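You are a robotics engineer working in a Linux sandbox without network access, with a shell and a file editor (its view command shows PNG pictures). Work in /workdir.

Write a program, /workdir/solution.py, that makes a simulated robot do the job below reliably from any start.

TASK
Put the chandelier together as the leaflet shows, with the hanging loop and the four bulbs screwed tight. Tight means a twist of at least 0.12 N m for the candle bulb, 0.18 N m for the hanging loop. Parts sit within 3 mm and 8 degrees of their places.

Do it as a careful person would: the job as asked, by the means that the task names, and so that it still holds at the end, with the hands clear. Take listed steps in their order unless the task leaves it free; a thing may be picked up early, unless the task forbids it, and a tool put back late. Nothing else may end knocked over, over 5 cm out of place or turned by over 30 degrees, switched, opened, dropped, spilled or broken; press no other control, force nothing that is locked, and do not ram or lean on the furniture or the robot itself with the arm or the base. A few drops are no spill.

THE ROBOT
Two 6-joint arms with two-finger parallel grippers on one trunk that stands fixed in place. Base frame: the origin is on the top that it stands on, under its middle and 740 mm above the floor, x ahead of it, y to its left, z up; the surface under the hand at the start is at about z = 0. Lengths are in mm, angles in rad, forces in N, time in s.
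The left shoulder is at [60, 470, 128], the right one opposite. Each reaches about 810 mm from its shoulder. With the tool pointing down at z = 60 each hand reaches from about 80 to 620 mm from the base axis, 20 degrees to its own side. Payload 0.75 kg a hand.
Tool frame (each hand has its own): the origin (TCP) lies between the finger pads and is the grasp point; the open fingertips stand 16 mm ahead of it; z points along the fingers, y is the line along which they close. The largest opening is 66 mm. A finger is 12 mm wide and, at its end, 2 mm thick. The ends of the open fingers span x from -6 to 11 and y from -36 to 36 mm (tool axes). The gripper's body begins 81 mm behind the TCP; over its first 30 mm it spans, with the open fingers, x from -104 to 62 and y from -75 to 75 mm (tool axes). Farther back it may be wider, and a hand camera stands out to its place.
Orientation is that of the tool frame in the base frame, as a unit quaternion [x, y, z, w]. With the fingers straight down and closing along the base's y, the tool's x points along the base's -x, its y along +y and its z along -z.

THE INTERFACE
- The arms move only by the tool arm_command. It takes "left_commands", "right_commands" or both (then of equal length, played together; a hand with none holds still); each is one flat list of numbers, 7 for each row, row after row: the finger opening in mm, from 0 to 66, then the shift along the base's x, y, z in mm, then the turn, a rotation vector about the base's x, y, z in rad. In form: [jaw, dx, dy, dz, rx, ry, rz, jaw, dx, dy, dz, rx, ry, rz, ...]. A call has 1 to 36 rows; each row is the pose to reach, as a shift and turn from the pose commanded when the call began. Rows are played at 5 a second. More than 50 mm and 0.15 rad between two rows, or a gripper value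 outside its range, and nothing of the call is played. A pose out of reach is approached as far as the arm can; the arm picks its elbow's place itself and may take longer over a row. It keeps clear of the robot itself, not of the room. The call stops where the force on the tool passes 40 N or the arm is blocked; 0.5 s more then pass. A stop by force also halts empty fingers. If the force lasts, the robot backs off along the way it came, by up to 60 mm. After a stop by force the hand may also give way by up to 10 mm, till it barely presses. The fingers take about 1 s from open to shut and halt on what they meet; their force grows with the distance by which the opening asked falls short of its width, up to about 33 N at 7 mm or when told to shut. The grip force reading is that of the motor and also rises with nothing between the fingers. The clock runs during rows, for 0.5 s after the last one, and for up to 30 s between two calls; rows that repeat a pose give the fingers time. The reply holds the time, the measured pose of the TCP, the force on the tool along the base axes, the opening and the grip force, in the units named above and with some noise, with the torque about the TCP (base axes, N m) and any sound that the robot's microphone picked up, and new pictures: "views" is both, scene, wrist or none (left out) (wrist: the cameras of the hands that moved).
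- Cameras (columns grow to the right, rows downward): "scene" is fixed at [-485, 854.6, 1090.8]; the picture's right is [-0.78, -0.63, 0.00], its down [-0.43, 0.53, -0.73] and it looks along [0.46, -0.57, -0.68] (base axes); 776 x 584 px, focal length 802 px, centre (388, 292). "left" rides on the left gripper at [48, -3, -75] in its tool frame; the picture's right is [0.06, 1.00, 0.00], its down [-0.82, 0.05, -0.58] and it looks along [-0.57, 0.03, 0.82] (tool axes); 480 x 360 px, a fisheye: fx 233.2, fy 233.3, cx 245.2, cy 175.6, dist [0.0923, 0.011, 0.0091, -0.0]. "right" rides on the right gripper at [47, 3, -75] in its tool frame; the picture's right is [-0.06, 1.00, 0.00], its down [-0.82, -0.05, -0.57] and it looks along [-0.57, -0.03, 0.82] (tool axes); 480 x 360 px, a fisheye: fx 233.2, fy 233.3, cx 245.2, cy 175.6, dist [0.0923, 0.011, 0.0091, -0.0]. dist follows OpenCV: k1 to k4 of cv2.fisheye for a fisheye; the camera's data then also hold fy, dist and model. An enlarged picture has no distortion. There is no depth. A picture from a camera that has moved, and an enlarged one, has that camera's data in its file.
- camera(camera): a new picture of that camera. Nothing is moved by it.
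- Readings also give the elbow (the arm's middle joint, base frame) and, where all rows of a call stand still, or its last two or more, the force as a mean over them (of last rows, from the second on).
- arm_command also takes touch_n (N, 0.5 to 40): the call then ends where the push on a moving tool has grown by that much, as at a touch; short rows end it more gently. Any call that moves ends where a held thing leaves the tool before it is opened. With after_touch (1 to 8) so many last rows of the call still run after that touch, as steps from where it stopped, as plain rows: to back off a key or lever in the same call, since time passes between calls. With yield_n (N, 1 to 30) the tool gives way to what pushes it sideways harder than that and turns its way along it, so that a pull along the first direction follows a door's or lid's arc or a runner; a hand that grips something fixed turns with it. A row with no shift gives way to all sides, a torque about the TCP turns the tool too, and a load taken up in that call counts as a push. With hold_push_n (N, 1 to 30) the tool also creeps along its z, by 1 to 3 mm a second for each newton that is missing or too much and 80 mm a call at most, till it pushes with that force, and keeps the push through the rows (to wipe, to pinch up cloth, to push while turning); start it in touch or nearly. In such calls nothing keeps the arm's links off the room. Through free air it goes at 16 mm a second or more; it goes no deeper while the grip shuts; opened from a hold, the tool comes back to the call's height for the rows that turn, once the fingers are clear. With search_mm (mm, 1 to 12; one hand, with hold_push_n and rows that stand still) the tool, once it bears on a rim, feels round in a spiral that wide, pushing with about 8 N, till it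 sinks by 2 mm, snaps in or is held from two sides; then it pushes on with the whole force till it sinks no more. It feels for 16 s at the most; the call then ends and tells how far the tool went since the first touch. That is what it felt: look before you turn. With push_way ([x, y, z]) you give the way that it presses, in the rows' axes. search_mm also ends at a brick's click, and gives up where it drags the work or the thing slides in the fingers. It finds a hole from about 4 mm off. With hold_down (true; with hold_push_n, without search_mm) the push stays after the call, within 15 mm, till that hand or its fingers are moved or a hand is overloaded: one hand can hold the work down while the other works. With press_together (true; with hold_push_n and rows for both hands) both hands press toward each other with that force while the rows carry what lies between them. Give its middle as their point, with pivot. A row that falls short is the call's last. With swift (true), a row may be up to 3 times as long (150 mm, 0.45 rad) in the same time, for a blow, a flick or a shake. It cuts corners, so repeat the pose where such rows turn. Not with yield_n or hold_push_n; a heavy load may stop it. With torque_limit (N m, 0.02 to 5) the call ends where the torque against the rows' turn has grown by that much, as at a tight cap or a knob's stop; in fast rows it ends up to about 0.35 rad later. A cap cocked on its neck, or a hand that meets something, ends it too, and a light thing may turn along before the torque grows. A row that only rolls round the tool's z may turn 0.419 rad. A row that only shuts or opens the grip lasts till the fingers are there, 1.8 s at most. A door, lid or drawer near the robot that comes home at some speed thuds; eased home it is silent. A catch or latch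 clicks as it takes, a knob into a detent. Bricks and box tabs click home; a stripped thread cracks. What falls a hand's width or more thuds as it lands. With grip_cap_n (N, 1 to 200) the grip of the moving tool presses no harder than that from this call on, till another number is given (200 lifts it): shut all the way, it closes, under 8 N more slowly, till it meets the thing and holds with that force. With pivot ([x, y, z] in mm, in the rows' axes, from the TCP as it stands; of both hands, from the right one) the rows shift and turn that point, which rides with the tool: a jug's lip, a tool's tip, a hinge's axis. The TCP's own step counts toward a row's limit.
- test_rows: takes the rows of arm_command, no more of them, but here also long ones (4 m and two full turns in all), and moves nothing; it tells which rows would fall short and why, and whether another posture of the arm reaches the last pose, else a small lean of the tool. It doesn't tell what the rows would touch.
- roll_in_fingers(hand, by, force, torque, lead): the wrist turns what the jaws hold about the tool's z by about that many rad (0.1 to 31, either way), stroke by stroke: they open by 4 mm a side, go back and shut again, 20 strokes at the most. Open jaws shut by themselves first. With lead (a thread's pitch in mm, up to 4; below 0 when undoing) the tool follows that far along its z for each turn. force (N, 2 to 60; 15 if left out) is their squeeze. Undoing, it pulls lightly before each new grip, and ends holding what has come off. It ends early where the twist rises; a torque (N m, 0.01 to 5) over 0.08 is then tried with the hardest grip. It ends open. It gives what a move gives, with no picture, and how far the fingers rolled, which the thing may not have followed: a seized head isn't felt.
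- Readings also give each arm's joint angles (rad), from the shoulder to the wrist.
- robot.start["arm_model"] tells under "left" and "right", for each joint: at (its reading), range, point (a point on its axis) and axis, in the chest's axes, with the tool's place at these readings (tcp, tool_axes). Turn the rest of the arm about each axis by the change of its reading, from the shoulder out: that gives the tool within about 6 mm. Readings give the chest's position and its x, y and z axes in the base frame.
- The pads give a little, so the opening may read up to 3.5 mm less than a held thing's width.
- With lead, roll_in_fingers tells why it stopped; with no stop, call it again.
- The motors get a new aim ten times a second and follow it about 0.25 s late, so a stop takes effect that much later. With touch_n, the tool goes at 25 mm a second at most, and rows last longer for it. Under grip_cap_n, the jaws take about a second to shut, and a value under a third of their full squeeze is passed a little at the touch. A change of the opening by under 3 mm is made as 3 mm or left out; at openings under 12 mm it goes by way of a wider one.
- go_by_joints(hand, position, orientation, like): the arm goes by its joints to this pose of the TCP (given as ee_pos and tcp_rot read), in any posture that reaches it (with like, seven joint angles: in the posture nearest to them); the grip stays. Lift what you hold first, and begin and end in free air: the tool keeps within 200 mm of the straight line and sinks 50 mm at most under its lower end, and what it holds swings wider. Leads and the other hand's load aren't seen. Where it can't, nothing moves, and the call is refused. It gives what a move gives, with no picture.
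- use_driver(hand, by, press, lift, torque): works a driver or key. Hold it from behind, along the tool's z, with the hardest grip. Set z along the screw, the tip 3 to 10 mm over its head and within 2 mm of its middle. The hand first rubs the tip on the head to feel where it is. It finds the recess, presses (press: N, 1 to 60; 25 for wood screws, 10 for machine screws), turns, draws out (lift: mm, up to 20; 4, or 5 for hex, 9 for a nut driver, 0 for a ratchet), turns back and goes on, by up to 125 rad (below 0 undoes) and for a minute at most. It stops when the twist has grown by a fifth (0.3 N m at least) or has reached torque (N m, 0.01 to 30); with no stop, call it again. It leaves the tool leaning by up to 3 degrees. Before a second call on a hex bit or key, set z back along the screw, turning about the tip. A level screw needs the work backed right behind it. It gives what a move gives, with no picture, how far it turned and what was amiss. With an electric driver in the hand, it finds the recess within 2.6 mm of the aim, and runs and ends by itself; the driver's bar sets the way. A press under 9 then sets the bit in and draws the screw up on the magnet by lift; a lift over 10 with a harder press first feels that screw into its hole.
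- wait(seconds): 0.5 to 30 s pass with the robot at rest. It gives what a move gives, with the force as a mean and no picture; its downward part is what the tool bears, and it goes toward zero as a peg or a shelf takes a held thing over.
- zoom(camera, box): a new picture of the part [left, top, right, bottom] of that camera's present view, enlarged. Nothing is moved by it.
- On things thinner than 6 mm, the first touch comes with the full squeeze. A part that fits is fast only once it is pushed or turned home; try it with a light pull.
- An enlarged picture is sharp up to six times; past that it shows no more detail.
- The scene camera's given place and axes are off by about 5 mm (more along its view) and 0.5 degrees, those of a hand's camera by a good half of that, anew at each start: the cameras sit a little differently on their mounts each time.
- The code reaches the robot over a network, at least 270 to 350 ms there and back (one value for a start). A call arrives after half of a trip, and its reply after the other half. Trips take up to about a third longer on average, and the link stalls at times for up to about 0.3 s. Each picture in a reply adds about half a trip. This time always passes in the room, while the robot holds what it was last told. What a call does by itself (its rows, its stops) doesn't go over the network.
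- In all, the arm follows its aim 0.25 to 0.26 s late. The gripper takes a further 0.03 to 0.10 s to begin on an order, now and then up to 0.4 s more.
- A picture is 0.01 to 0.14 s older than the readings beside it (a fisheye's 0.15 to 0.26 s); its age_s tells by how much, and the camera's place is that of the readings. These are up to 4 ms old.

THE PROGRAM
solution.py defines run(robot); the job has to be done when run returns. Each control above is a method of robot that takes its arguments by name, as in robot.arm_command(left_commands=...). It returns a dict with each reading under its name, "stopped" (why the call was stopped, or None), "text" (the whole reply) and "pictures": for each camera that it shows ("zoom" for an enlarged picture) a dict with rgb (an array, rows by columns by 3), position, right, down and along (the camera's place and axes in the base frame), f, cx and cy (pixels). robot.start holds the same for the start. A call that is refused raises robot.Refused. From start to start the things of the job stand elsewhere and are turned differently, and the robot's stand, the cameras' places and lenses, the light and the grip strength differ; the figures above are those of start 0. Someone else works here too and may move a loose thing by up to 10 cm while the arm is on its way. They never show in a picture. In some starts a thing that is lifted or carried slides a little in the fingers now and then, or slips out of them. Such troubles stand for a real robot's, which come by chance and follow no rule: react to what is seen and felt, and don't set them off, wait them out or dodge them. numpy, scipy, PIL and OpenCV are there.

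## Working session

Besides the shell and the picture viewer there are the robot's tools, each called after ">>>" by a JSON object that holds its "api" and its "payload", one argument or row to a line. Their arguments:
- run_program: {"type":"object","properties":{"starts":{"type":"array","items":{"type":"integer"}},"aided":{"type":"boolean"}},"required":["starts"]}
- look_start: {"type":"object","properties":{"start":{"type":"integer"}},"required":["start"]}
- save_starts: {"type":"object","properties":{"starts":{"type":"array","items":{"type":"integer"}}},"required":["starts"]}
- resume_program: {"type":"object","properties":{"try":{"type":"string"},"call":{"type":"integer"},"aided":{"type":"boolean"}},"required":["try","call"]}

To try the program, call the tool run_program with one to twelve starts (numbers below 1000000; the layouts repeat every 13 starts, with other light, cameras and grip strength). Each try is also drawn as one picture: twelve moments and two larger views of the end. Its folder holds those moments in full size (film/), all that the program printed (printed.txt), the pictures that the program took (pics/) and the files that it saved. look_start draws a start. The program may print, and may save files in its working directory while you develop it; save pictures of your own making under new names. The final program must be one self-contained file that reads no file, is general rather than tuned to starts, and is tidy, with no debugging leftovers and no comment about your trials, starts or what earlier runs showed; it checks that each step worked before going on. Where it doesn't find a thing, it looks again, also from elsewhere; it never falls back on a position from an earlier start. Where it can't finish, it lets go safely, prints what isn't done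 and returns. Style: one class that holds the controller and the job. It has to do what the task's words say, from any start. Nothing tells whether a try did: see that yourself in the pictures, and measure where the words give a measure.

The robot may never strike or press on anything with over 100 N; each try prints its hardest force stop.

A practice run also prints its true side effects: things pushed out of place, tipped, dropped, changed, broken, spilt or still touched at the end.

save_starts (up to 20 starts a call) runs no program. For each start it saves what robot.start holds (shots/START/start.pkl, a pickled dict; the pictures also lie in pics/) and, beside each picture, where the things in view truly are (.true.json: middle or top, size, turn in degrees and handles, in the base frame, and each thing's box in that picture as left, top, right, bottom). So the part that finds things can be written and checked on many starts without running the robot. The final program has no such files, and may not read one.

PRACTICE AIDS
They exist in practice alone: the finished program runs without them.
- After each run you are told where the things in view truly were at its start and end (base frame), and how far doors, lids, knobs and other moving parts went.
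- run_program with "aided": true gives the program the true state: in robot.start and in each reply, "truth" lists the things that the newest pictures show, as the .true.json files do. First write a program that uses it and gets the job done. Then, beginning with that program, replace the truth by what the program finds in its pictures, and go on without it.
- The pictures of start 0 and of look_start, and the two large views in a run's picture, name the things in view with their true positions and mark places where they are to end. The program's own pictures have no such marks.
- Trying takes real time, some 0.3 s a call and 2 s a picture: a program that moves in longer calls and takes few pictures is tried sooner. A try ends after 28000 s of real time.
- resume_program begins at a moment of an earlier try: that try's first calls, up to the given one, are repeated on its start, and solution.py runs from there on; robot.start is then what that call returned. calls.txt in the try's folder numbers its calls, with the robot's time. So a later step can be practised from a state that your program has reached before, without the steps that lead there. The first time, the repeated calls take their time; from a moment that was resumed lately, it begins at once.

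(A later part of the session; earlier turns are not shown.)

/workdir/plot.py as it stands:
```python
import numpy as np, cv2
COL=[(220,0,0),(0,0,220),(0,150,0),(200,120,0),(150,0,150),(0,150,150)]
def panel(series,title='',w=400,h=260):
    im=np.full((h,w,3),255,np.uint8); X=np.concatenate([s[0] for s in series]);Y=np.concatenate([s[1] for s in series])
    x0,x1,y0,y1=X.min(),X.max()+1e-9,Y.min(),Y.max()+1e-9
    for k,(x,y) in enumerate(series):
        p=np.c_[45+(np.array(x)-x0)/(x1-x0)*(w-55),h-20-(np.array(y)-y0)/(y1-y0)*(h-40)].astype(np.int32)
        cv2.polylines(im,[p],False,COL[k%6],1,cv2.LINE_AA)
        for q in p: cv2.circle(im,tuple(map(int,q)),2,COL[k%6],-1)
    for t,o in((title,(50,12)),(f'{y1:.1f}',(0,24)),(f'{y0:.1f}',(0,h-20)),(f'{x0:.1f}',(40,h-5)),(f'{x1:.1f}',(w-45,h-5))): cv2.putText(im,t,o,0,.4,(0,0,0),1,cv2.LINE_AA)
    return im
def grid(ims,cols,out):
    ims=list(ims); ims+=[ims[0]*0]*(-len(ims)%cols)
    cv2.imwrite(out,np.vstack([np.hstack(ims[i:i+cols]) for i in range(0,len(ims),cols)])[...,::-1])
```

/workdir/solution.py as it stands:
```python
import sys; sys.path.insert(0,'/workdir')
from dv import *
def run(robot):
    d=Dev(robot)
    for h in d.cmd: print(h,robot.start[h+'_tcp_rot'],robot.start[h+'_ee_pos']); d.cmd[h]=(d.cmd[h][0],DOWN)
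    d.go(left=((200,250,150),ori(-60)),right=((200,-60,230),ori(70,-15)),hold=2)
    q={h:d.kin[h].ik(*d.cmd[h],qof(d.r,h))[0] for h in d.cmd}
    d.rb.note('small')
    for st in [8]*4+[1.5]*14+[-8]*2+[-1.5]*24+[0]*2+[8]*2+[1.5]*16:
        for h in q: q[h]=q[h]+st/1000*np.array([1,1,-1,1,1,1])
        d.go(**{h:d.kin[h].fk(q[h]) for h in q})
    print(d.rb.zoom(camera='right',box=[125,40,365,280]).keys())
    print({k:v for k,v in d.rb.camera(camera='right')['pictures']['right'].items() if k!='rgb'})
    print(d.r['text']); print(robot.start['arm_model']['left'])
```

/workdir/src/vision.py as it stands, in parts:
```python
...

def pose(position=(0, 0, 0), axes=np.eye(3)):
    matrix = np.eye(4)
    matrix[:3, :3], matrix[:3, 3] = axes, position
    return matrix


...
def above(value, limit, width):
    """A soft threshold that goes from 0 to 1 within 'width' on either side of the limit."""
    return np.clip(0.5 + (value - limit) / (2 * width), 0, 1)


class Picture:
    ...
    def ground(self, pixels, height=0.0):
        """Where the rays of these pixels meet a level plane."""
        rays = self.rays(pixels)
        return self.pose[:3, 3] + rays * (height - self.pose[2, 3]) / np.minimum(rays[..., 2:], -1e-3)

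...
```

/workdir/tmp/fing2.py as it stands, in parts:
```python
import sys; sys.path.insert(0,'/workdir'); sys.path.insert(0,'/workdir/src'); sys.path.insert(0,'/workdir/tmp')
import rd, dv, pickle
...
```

View /workdir/tmp/a.png

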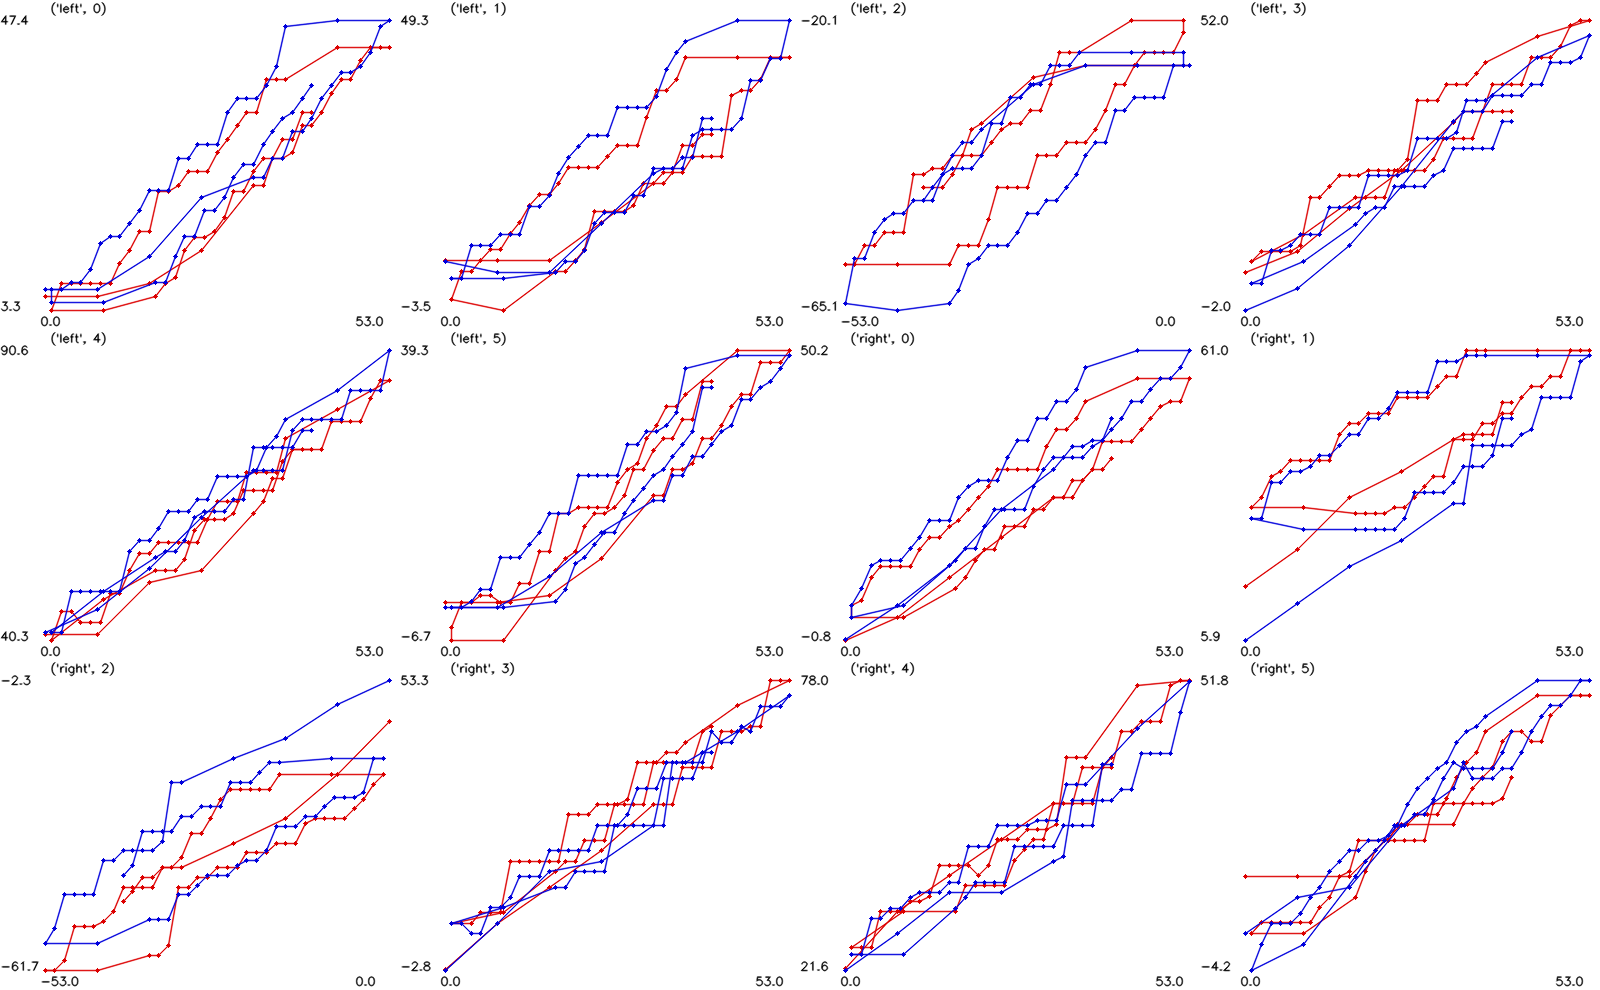

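```bash
cd /workdir
mkdir -p old; mv src/vision.py src/shapes.py old/; sed -i 's#/workdir/src#/workdir/old#' tmp/*.py
cat > src/p1_geometry.py <<'EOF'
"""Puts the chandelier together with two arms and their hand cameras.

Every picture is matched against models of the parts. One Kalman filter turns the matches into the
places of the parts, their places in the fingers, and the errors of the joints and camera mounts.
Poses are 4 x 4 matrices in the base frame; lengths are in mm and angles in rad.
"""
from types import SimpleNamespace as Record

import cv2
import numpy as np
from scipy.spatial.transform import Rotation

UP = np.array([0.0, 0.0, 1.0])


# ---------------------------------------------------------------- Poses

def turn(vector):
    return Rotation.from_rotvec(vector).as_matrix()


def turn_vector(matrix):
    return Rotation.from_matrix(matrix).as_rotvec()


def unit(vectors):
    return vectors / np.linalg.norm(vectors, axis=-1, keepdims=True)


def pose(position=(0, 0, 0), axes=np.eye(3)):
    matrix = np.eye(4)
    matrix[:3, :3], matrix[:3, 3] = axes, position
    return matrix


def inverse(matrix):
    return pose(-matrix[:3, 3] @ matrix[:3, :3], matrix[:3, :3].T)


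def apply(matrix, points):
    return np.asarray(points) @ matrix[:3, :3].T + matrix[:3, 3]


def raised(matrix, height):
    return pose(height * UP) @ matrix


def nudged(matrix, twist):
    """The pose shifted by twist[:3] and turned about its own origin by twist[3:]."""
    return pose(matrix[:3, 3] + twist[:3], turn(twist[3:]) @ matrix[:3, :3])


def difference(a, b):
    """The twist that takes pose b to pose a."""
    return np.r_[a[:3, 3] - b[:3, 3], turn_vector(a[:3, :3] @ b[:3, :3].T)]


def carry(lever):
    """Maps the twist of a point to that of another point on the same body, 'lever' away."""
    matrix = np.eye(6)
    matrix[:3, 3:] = np.cross(np.eye(3), lever).T
    return matrix


def hand_axes(heading, lean):
    """Tool axes with the camera facing 'heading' and the fingers leaning that way from straight down."""
    return turn(heading * UP) @ turn([0, -lean, 0]) @ np.diag([-1.0, 1.0, -1.0])


def forward(arm, joints):
    """The tool's pose at these joint angles, its Jacobian and a point on each joint's axis."""
    link, axes, points = np.eye(4), [], []
    for point, axis, rotation in zip(arm.points, arm.axes, turn(arm.axes * (joints - arm.at)[:, None])):
        axes.append(link[:3, :3] @ axis)
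        points.append(apply(link, point))
        link = link @ pose(point - rotation @ point, rotation)
    tool, axes, points = link @ arm.home, np.array(axes), np.array(points)
    return tool, np.vstack([np.cross(axes, tool[:3, 3] - points).T, axes.T]), points


def solve(arm, tool, joints):
    """The joint angles for this pose of the tool, in the posture nearest to the given ones."""
    weights = np.array([1, 1, 1, 200, 200, 200])
    for _ in range(40):
        reached, jacobian, _ = forward(arm, joints)
        miss, jacobian = weights * difference(tool, reached), weights[:, None] * jacobian
        if np.linalg.norm(miss) < 0.01:
            break
        step = np.linalg.solve(jacobian.T @ jacobian + 4 * np.eye(6), jacobian.T @ miss)
        joints = joints + step * min(1, 0.4 / np.abs(step).max())
    return joints


EOF
cat > src/p2_shapes.py <<'EOF'
# ---------------------------------------------------------------- Shapes

def turned(material, section, place=np.eye(4)):
    """A piece that is round about its z. The section is a loop of (radius, height, sharp edge)."""
    section = np.array(section, float)
    corners, sharp = section[:, :2], section[:, 2] > 0
    sides = np.roll(corners, -1, axis=0) - corners
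    normals = unit(sides[:, ::-1] * [1, -1])
    before = np.roll(normals, 1, axis=0)
    outward = (before + normals) / (1 + (before * normals).sum(1, keepdims=True))
    middle = (corners[:, 1].min() + corners[:, 1].max()) / 2
    return Record(material=material, place=place, corners=corners, sharp=sharp, sides=sides, normals=normals,
                  core=corners - 0.15 * outward * np.where(corners[:, :1] > 0, 1, [0, 1]), middle=middle * UP,
                  size=np.linalg.norm(corners - [0, middle], axis=1).max())


def hides(piece, points, eye):
    """Which of the points the piece hides from the eye, all in the piece's own axes."""
    way = eye - points
    (r, z), (dr, dz) = piece.core.T, (np.roll(piece.core, -1, axis=0) - piece.core).T
    dz = np.where(np.abs(dz) < 1e-3, 1e-3, dz)
    rise = np.where(np.abs(way[:, 2:]) < 1e-2, 1e-2, way[:, 2:])
    slant = way[:, :2] / rise
    level = points[:, None, :2] + slant[:, None] * (z - points[:, 2:])[..., None]
    drift = slant[:, None] * dz[:, None]
    a = (drift ** 2).sum(-1) - dr ** 2 + 1e-12
    b = (level * drift).sum(-1) - r * dr
    square = b ** 2 - a * ((level ** 2).sum(-1) - r ** 2)
    hidden = np.zeros(len(points), bool)
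    for sign in (-1, 1):
        share = (sign * np.sqrt(np.maximum(square, 0)) - b) / a
        ahead = (z + share * dz - points[:, 2:]) / rise
        hidden |= ((square > 0) & (share >= 0) & (share <= 1) & (ahead > 0) & (ahead < 1)).any(1)
    return hidden


def outline(piece, eye, spacing):
    """The edges that the eye sees, in the piece's own axes: points, their outward normals square
    to the line of sight, and whether the background lies beyond them."""
    distance, heading = np.hypot(eye[0], eye[1]), np.arctan2(eye[1], eye[0])
    lean = distance * piece.normals[:, 0]
    offset = (piece.normals * (piece.corners - [0, eye[2]])).sum(1)
    rows = []
    for i, (r, z) in enumerate(piece.corners):
        if r > 0:
            count = int(np.clip(2 * np.pi * r / spacing, 12, 120))
            angle = (np.arange(count) + 0.5) * 2 * np.pi / count
            faces = [lean[k] * np.cos(angle) > offset[k] for k in (i - 1, i)]
            convex = piece.sides[i - 1] @ piece.normals[i] > 0
            angle = angle[(faces[0] != faces[1]) & convex | faces[0] & faces[1] & piece.sharp[i]]
            rim = [r, z, *(piece.normals[i - 1] + piece.normals[i]), 0, 1, 0]
            rows += [[a, *rim] for a in angle]
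        if lean[i] > abs(offset[i]):
            count = int(np.linalg.norm(piece.sides[i]) / spacing + 0.5)
            angle, flank = np.arccos(offset[i] / lean[i]), [*piece.normals[i], piece.sides[i, 0], 0, piece.sides[i, 1]]
            rows += [[a, *(piece.corners[i] + (k + 0.5) / count * piece.sides[i]), *flank]
                     for k in range(count) for a in (-angle, angle)]
    angle, r, z, out_r, out_z, way_r, way_around, way_z = np.reshape(rows, (-1, 8)).T[..., None]
    radial = np.hstack([np.cos(angle + heading), np.sin(angle + heading), 0 * angle])
    points = r * radial + z * UP
    normals = unit(np.cross(points - eye, way_r * radial + way_around * np.cross(UP, radial) + way_z * UP))
    normals *= np.where((normals * (out_r * radial + out_z * UP)).sum(1, keepdims=True) < 0, -1, 1)
    seen = ~hides(piece, points, eye)
    points, normals = points[seen], normals[seen]
    return points, normals, ~hides(piece, eye + 3 * (points + 0.6 * normals - eye), eye)


POSTS = [pose((88.39 * x, 88.39 * y, 0)) for x, y in ((1, 1), (-1, 1), (-1, -1), (1, -1))]
SHOULDER, POST_TOP, ROD_TOP = 42.0, 113.0, 150.7
HUB = turned("brass", [(0, 0, 0), (27, 0, 0), (33.3, 10, 1), (33.3, 25.5, 1), (19, 36, 0), (20, 36, 1),
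                       (20, SHOULDER, 1), (0, SHOULDER, 0)])
POST = [(0, SHOULDER, 0), (9.5, SHOULDER, 1), (9.5, POST_TOP - 1, 0), (8.5, POST_TOP, 0), (7.2, POST_TOP, 0),
        (6.2, POST_TOP - 1, 1), (6.2, POST_TOP - 15, 0), (0, POST_TOP - 15, 0)]
FLANGE = [(0, SHOULDER - 3, 0), (16, SHOULDER - 3, 1), (16, SHOULDER, 1), (0, SHOULDER, 0)]
RING = [(14 + 3 * np.cos(a), 3 * np.sin(a), 0) for a in np.arange(12) * np.pi / 6]
PIECES = {
    "frame": [HUB, *[turned("black", POST, place) for place in POSTS],
              *[turned("brass", FLANGE, place) for place in POSTS],
              turned(None, [(0, SHOULDER, 0), (5, SHOULDER, 0), (5, 138, 0), (0, 138, 0)]),
              turned("brass", [(0, 138, 0), (5, 138, 1), (5, ROD_TOP - 1.5, 1), (3.9, ROD_TOP, 1), (0, ROD_TOP, 0)])],
    "vase": [turned("teal", [(5.5, 0, 0), (18, 0, 0), (24.3, 8, 0), (27.2, 16, 0), (27.1, 26, 0), (24.4, 38, 0),
                             (18.7, 52, 0), (13, 68, 1), (6.5, 68, 1), (5.5, 67, 1)])],
    "bead": [turned("brown", [(5.5, 0, 0), (11, 0, 0), (15.9, 5, 0), (17.3, 11, 0), (17.3, 17, 0), (15.9, 23, 0),
                              (11, 28, 1), (6.6, 28, 1), (5.5, 26.9, 1)])],
    "loop": [turned("brass", [(0, 0, 0), (13, 0, 1), (13, 17, 1), (0, 17, 0)]),
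             turned("brass", RING, pose((0, 0, 33), turn([np.pi / 2, 0, 0])))],
    "dish": [turned("brass", [(10.2, 0, 0), (21.5, 0, 1), (29, 7.5, 1), (29, 17, 1), (27.8, 17, 0), (27.8, 8.5, 1),
                              (21, 2.3, 1), (10.2, 2.3, 0)])],
    "collar": [turned("black", [(10.1, 0, 0), (15, 0, 0), (16.2, 2.3, 0), (16.2, 13.7, 0), (15, 16, 1), (11, 16, 1),
                                (10.1, 15.1, 1)])],
    "sleeve": [turned("cream", [(10.6, 0, 0), (13, 0, 1), (13, 50, 1), (10.6, 50, 1)])],
    "bulb": [turned("white", [(0, 12, 0), (8.8, 12, 1), (10.7, 20.3, 0), (16.9, 35, 0), (17.5, 42, 0),
                              (16.4, 58.8, 0), (11.5, 70.9, 0), (4.4, 86.4, 0), (2.5, 87.8, 0), (0, 87.8, 0)])],
}
COUNTS = {"vase": 1, "bead": 1, "loop": 1, "dish": 4, "collar": 4, "sleeve": 4, "bulb": 4}

# The outline of a finger as its camera sees it, in the tool's axes, with y counted from its face.
FINGER = np.array([(12.8, 18, -14), (7.2, 3.2, 16), (7.2, 0, 16), (-2.25, 0, 16), (-21.1, 5.4, -34)])


def finger_outline(side, opening):
    return (FINGER + [0, opening / 2, 0]) * [1, side, 1]


def behind_fingers(points, eye, opening):
    """Which of the points a finger hides from the eye, all in the tool's axes."""
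    rays, hidden = unit(points - eye), np.zeros(len(points), bool)
    for side in (-1, 1):
        corners = finger_outline(side, opening) - eye
        borders = side * unit(np.cross(corners[[0, 2, 3]], corners[[1, 3, 4]]))
        depth = (side * points[:, 1] > opening / 2 - 2.5) | (points[:, 2] > 16) | (side * rays[:, 1] < 0)
        hidden |= (rays @ borders.T > -0.012).all(1) & depth
    return hidden


EOF
cat > src/p3_pictures.py <<'EOF'
# ---------------------------------------------------------------- Pictures

def above(value, limit, width):
    """A soft threshold that goes from 0 to 1 within 'width' on either side of the limit."""
    return np.clip(0.5 + (value - limit) / (2 * width), 0, 1)


def lens(data):
    """The lens of a picture, with the camera's pose as the robot reads it."""
    axes = Rotation.from_matrix(np.column_stack([data["right"], data["down"], data["along"]])).as_matrix()
    return Record(pose=pose(data["position"], axes), size=np.array(data["rgb"].shape[1::-1]),
                  focal=np.array([data["f"], data.get("fy", data["f"])], float),
                  centre=np.array([data["cx"], data["cy"]]) - 0.5,
                  bend=np.r_[data["dist"][::-1], 1] if data.get("model") == "fisheye" else None)


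def project(picture, points):
    local = (np.asarray(points, float) - picture.pose[:3, 3]) @ picture.pose[:3, :3]
    if picture.bend is None:
        return local[..., :2] / np.maximum(local[..., 2:], 1e-3) * picture.focal + picture.centre
    off = np.maximum(np.linalg.norm(local[..., :2], axis=-1, keepdims=True), 1e-9)
    angle = np.arctan2(off, local[..., 2:])
    bent = angle * np.polyval(picture.bend, np.minimum(angle, 1.4) ** 2)
    return local[..., :2] / off * bent * picture.focal + picture.centre


def ground(picture, pixels, height=0.0):
    """Where the rays of these pixels meet a level plane."""
    flat = (np.asarray(pixels, float) - picture.centre) / picture.focal
    if picture.bend is not None:
        bent = angle = np.maximum(np.linalg.norm(flat, axis=-1, keepdims=True), 1e-9)
        for _ in range(8):
            angle = bent / np.polyval(picture.bend, angle ** 2)
        flat = flat / bent * np.tan(angle)
    rays = np.concatenate([flat, np.ones_like(flat[..., :1])], -1) @ picture.pose[:3, :3].T
    return picture.pose[:3, 3] + rays * (height - picture.pose[2, 3]) / np.minimum(rays[..., 2:], -1e-3)


def inside(picture, pixels, margin=4):
    return ((pixels >= margin) & (pixels <= picture.size - 1 - margin)).all(-1)


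def in_workspace(points):
    return (points[..., 0] > -60) & (points[..., 0] < 480) & (np.abs(points[..., 1]) < 560)


def sample(image, pixels):
    flat = np.asarray(pixels, np.float32).reshape(-1, 2)
    block = np.resize(flat, (len(flat) // 1024 + 1, 1024, 2))
    values = cv2.remap(image, block, None, cv2.INTER_LINEAR, borderMode=cv2.BORDER_REPLICATE)
    return values.reshape(-1, *image.shape[2:])[:len(flat)].reshape(*pixels.shape[:-1], *image.shape[2:])


def sort_colours(picture, rgb, wood):
    """Gives the picture a map of each material. Colours are taken relative to the table's wood,
    which is looked for near the colour it had before; that colour is returned."""
    rgb = np.asarray(rgb, np.float32)
    picture.tones = np.sqrt(cv2.GaussianBlur(rgb, (0, 0), 0.7) + 8) * 16
    logs = np.log(cv2.GaussianBlur(rgb, (0, 0), 0.9) + 12)
    colour = np.dstack([logs[..., 0] - logs[..., 1], logs[..., 1] - logs[..., 2], logs[..., 1]])
    grid = np.mgrid[2:picture.size[0]:6, 2:picture.size[1]:6].reshape(2, -1).T
    samples = colour[grid[:, 1], grid[:, 0]][in_workspace(ground(picture, grid))]
    wood, widths = (np.array([0.19, 0.33, 5.0]), (0.12, 0.07, 0.04)) if wood is None else (wood, (0.06, 0.04))
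    for width in widths:
        alike = (np.abs(samples - wood) < [width, 2 * width, 0.7]).all(1)
        if alike.sum() > 200:
            wood = np.median(samples[alike], axis=0)
    red, yellow, light = np.moveaxis(colour - wood.astype(np.float32), -1, 0)
    pure_red, pure_yellow = red + 0.11 * light, yellow + 0.35 * light
    lit, pale = above(light, -1.15, 0.2), above(-pure_red, 0.04, 0.02) * above(red, -0.24, 0.04)
    picture.materials = {
        "black": above(-light, 0.95, 0.3) * above(-yellow, -0.8, 0.2),
        "brass": above(pure_yellow, 0.3, 0.18) * lit * above(0.06 * yellow - red, -0.17, 0.04),
        "cream": pale * lit * above(pure_yellow, -0.15, 0.05),
        "white": pale * above(light, -0.5, 0.2) * above(-pure_yellow, 0.09, 0.04),
        "teal": above(-red, 0.17, 0.08) * above(yellow - 0.3 * red, -0.36, 0.06) * above(-light, -0.05, 0.15),
        "brown": (above(pure_red - 0.04 * yellow, 0.07, 0.03) * above(light, -1.45, 0.2)
                  * above(-pure_yellow, -0.65, 0.2)),
    }
    return wood


def edge_points(picture, material, points, normals, outer):
    """Edge points with their pixels, their normals in the picture, and their 'gain': how many
    pixels each moves along that normal for a millimetre along each base axis."""
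    pixels = project(picture, points)
    slopes = np.stack([project(picture, points + 0.05 * axis) - pixels for axis in np.eye(3)], 1) / 0.05
    across = np.linalg.solve(slopes.transpose(0, 2, 1) @ slopes + 1e-9 * np.eye(2),
                             slopes.transpose(0, 2, 1) @ normals[..., None])[..., 0]
    scale = 1 / np.maximum(np.linalg.norm(across, axis=1, keepdims=True), 1e-9)
    return Record(material=material, points=points, pixels=pixels, normals=across * scale,
                  gains=normals * scale, outer=outer)


def piece_edges(picture, piece, place, hidden=None, spacing=2.5):
    """The edges of a piece at this place. Those for which hidden(points) holds are left out."""
    eye = apply(inverse(place), picture.pose[:3, 3])
    spacing *= np.linalg.norm(eye - piece.middle) / picture.focal[0]
    points, normals, outer = outline(piece, eye, spacing)
    points, normals = apply(place, points), normals @ place[:3, :3].T
    seen = np.ones(len(points), bool) if hidden is None else inside(picture, project(picture, points)) & ~hidden(points)
    edges = edge_points(picture, piece.material, points[seen], normals[seen], outer[seen])
    edges.in_view = (seen & outer).sum() / max(outer.sum(), 1)
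    return edges


def finger_edges(picture, tool, opening):
    points, normals = [], []
    for side in (-1, 1):
        corners = apply(tool, finger_outline(side, opening))
        for start, count in ((0, 14), (2, 6), (3, 14)):
            way = corners[start + 1] - corners[start]
            points.append(corners[start] + (np.arange(count)[:, None] + 0.8) / (count + 0.6) * way)
            normals.append(side * unit(np.cross(way, points[-1] - picture.pose[:3, 3])))
    points, normals = np.vstack(points), np.vstack(normals)
    seen = inside(picture, project(picture, points))
    return edge_points(picture, "black", points[seen], normals[seen], np.ones(seen.sum(), bool))


def across_edges(image, edges, reach):
    """The image along each edge's normal, pixel by pixel, smoothed along the edge."""
    line = edges.pixels[:, None] + np.arange(-reach, reach + 1)[:, None] * edges.normals[:, None]
    aside = edges.normals[:, None, ::-1] * [1.2, -1.2]
    return sum(sample(image, line + k * aside) for k in (-1, 0, 1)) / 3


def measure(picture, edges, reach):
    """Looks for the edges up to 'reach' pixels from where they are expected. Gives the share of the
    outline that was found, and the normal equations for a twist about the edges' middle."""
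    span, rows = int(reach * 1.42) + 4, np.arange(len(edges.pixels))
    tones = across_edges(picture.tones, edges, span + 1)
    slope = np.linalg.norm(tones[:, 2:] - tones[:, :-2], axis=-1) / 2
    material = across_edges(picture.materials[edges.material], edges, span + 3)
    within, beyond = np.maximum(material[:, 1:-5], material[:, 2:-4]), (material[:, 5:-1] + material[:, 6:]) / 2
    evidence = slope / (slope + 4) * np.where(edges.outer[:, None], 0.15 + 0.85 * np.clip(within - beyond, 0, 1),
                                              0.15 + 0.35 * np.maximum(within, beyond))

    steps = np.arange(-reach, reach + 0.1, 0.5 if reach < 4 else 1)
    shifts = np.stack(np.meshgrid(steps, steps), -1).reshape(-1, 2)
    part, whole = np.modf(shifts @ edges.normals.T + span)
    scores = (evidence[rows, whole.astype(int)] * (1 - part) + evidence[rows, whole.astype(int) + 1] * part).mean(1)
    shift = shifts[np.argmax(scores * (1 - 0.15 * (shifts ** 2).sum(1) / reach ** 2))]

    before, here, after = slope[:, :-2], slope[:, 1:-1], slope[:, 2:]
    offsets = np.arange(1 - span, span) + np.clip((after - before) / np.maximum(4 * here - 2 * (before + after), 1e-6),
                                                  -0.5, 0.5)
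    merit = np.where((here > before) & (here >= after), evidence[:, 1:-1], 0)
    merit = merit * np.exp(-0.35 * (offsets - (edges.normals @ shift)[:, None]) ** 2)
    offsets, merit = offsets[rows, merit.argmax(1)], merit.max(1)
    trust = np.clip((merit - 0.08) / 0.4, 0, 1) * np.where(edges.outer, 1, 0.4)
    for _ in range(3):
        weights = trust / (1 + ((offsets - edges.normals @ shift) / 0.7) ** 2)
        weighted = edges.normals.T * weights
        shift = np.linalg.solve(weighted @ edges.normals + 0.1 * np.eye(2), weighted @ offsets + 0.1 * shift)
    found = (np.abs(offsets - edges.normals @ shift) < 1.2) & (merit > 0.25)

    # All edges of a piece share errors: of its model, and of how far its colour bleeds outward.
    middle = edges.points.mean(0)
    pixel = np.linalg.norm(middle - picture.pose[:3, 3]) / picture.focal[0]
    shared = np.diag(np.r_[[0.05 + 0.12 * pixel] * 3, [0.012] * 3, 0.25 + 0.08 / pixel] ** 2)
    design = np.column_stack([edges.gains, np.cross(edges.points - middle, edges.gains), edges.outer])
    weighted = design.T * weights / 0.5 ** 2
    discount = np.linalg.inv(np.eye(7) + weighted @ design @ shared)
    return Record(share=found[edges.outer].mean(), middle=middle, shift=shift,
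                  matrix=(discount @ weighted @ design)[:6, :6], vector=(discount @ weighted @ offsets)[:6])


def presence(picture, piece, stance, tile=40):
    """For each pixel, how well the piece fits with its middle there when it stands in this stance."""
    material, scores = picture.materials[piece.material], np.zeros(picture.size[::-1], np.float32)
    middle = apply(stance, piece.middle)
    for left, top in np.mgrid[:picture.size[0]:tile, :picture.size[1]:tile].reshape(2, -1).T:
        pixel = np.array([left, top]) + tile // 2
        spot = ground(picture, pixel, middle[2])
        distance = np.linalg.norm(spot - picture.pose[:3, 3])
        if not in_workspace(spot) or distance < 2.5 * piece.size or distance > 4 * picture.focal[0]:
            continue
        edges = piece_edges(picture, piece, pose(spot - middle) @ stance)
        pixels, normals = edges.pixels[edges.outer] - pixel, edges.normals[edges.outer]
        half, depth = int(np.abs(pixels).max()) + 8, max(1.5, 1.5 * picture.focal[0] / distance)
        if half > 240 or depth > 7:
            continue
        kernel = np.zeros((2 * half + 1, 2 * half + 1), np.float32)
        for sign in (-1, 1):
            columns, rows = np.round(pixels + sign * depth * normals + half).astype(int).T
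            np.add.at(kernel, (rows, columns), -sign / len(pixels))
        first, last = np.maximum([top - half, left - half], 0), np.array([top, left]) + tile + half
        patch = cv2.filter2D(material[first[0]:last[0], first[1]:last[1]], -1, kernel, borderType=cv2.BORDER_CONSTANT)
        scores[top:top + tile, left:left + tile] = patch[top - first[0]:, left - first[1]:][:tile, :tile]
    return scores


def peaks(scores, least):
    """The pixels of the local maxima, best first."""
    rows, columns = np.nonzero((scores > least) & (scores == cv2.dilate(scores, np.ones((11, 11)))))
    return np.column_stack([columns, rows])[np.argsort(-scores[rows, columns])]


def find_frame(picture):
    """The pose of the frame that best explains the picture's hub and posts, and its score."""
    step = 3
    grid = np.mgrid[-60:480:step, -400:400:step, 0:1].astype(float)[..., 0].transpose(1, 2, 0)
    maps = []
    for piece in PIECES["frame"][:2]:
        pixels = project(picture, grid + piece.middle)
        maps.append(sample(presence(picture, piece, np.eye(4)), pixels) * inside(picture, pixels))
    hub, post = [(scores + 2 * cv2.dilate(scores, np.ones((5, 5)))) / 3 for scores in maps]
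    best = (0, None)
    for heading in np.radians(np.arange(-45, 45, 2)):
        shifts = [np.round(-turn(heading * UP)[:2] @ place[:3, 3] / step).astype(int) for place in POSTS]
        scores = (2 * hub + sum(np.roll(post, shift, axis=(0, 1)) for shift in shifts)) / 6
        if scores.max() > best[0]:
            best = scores.max(), pose(grid.reshape(-1, 3)[scores.argmax()], turn(heading * UP))
    return best


EOF
```

```text
(no output)
```

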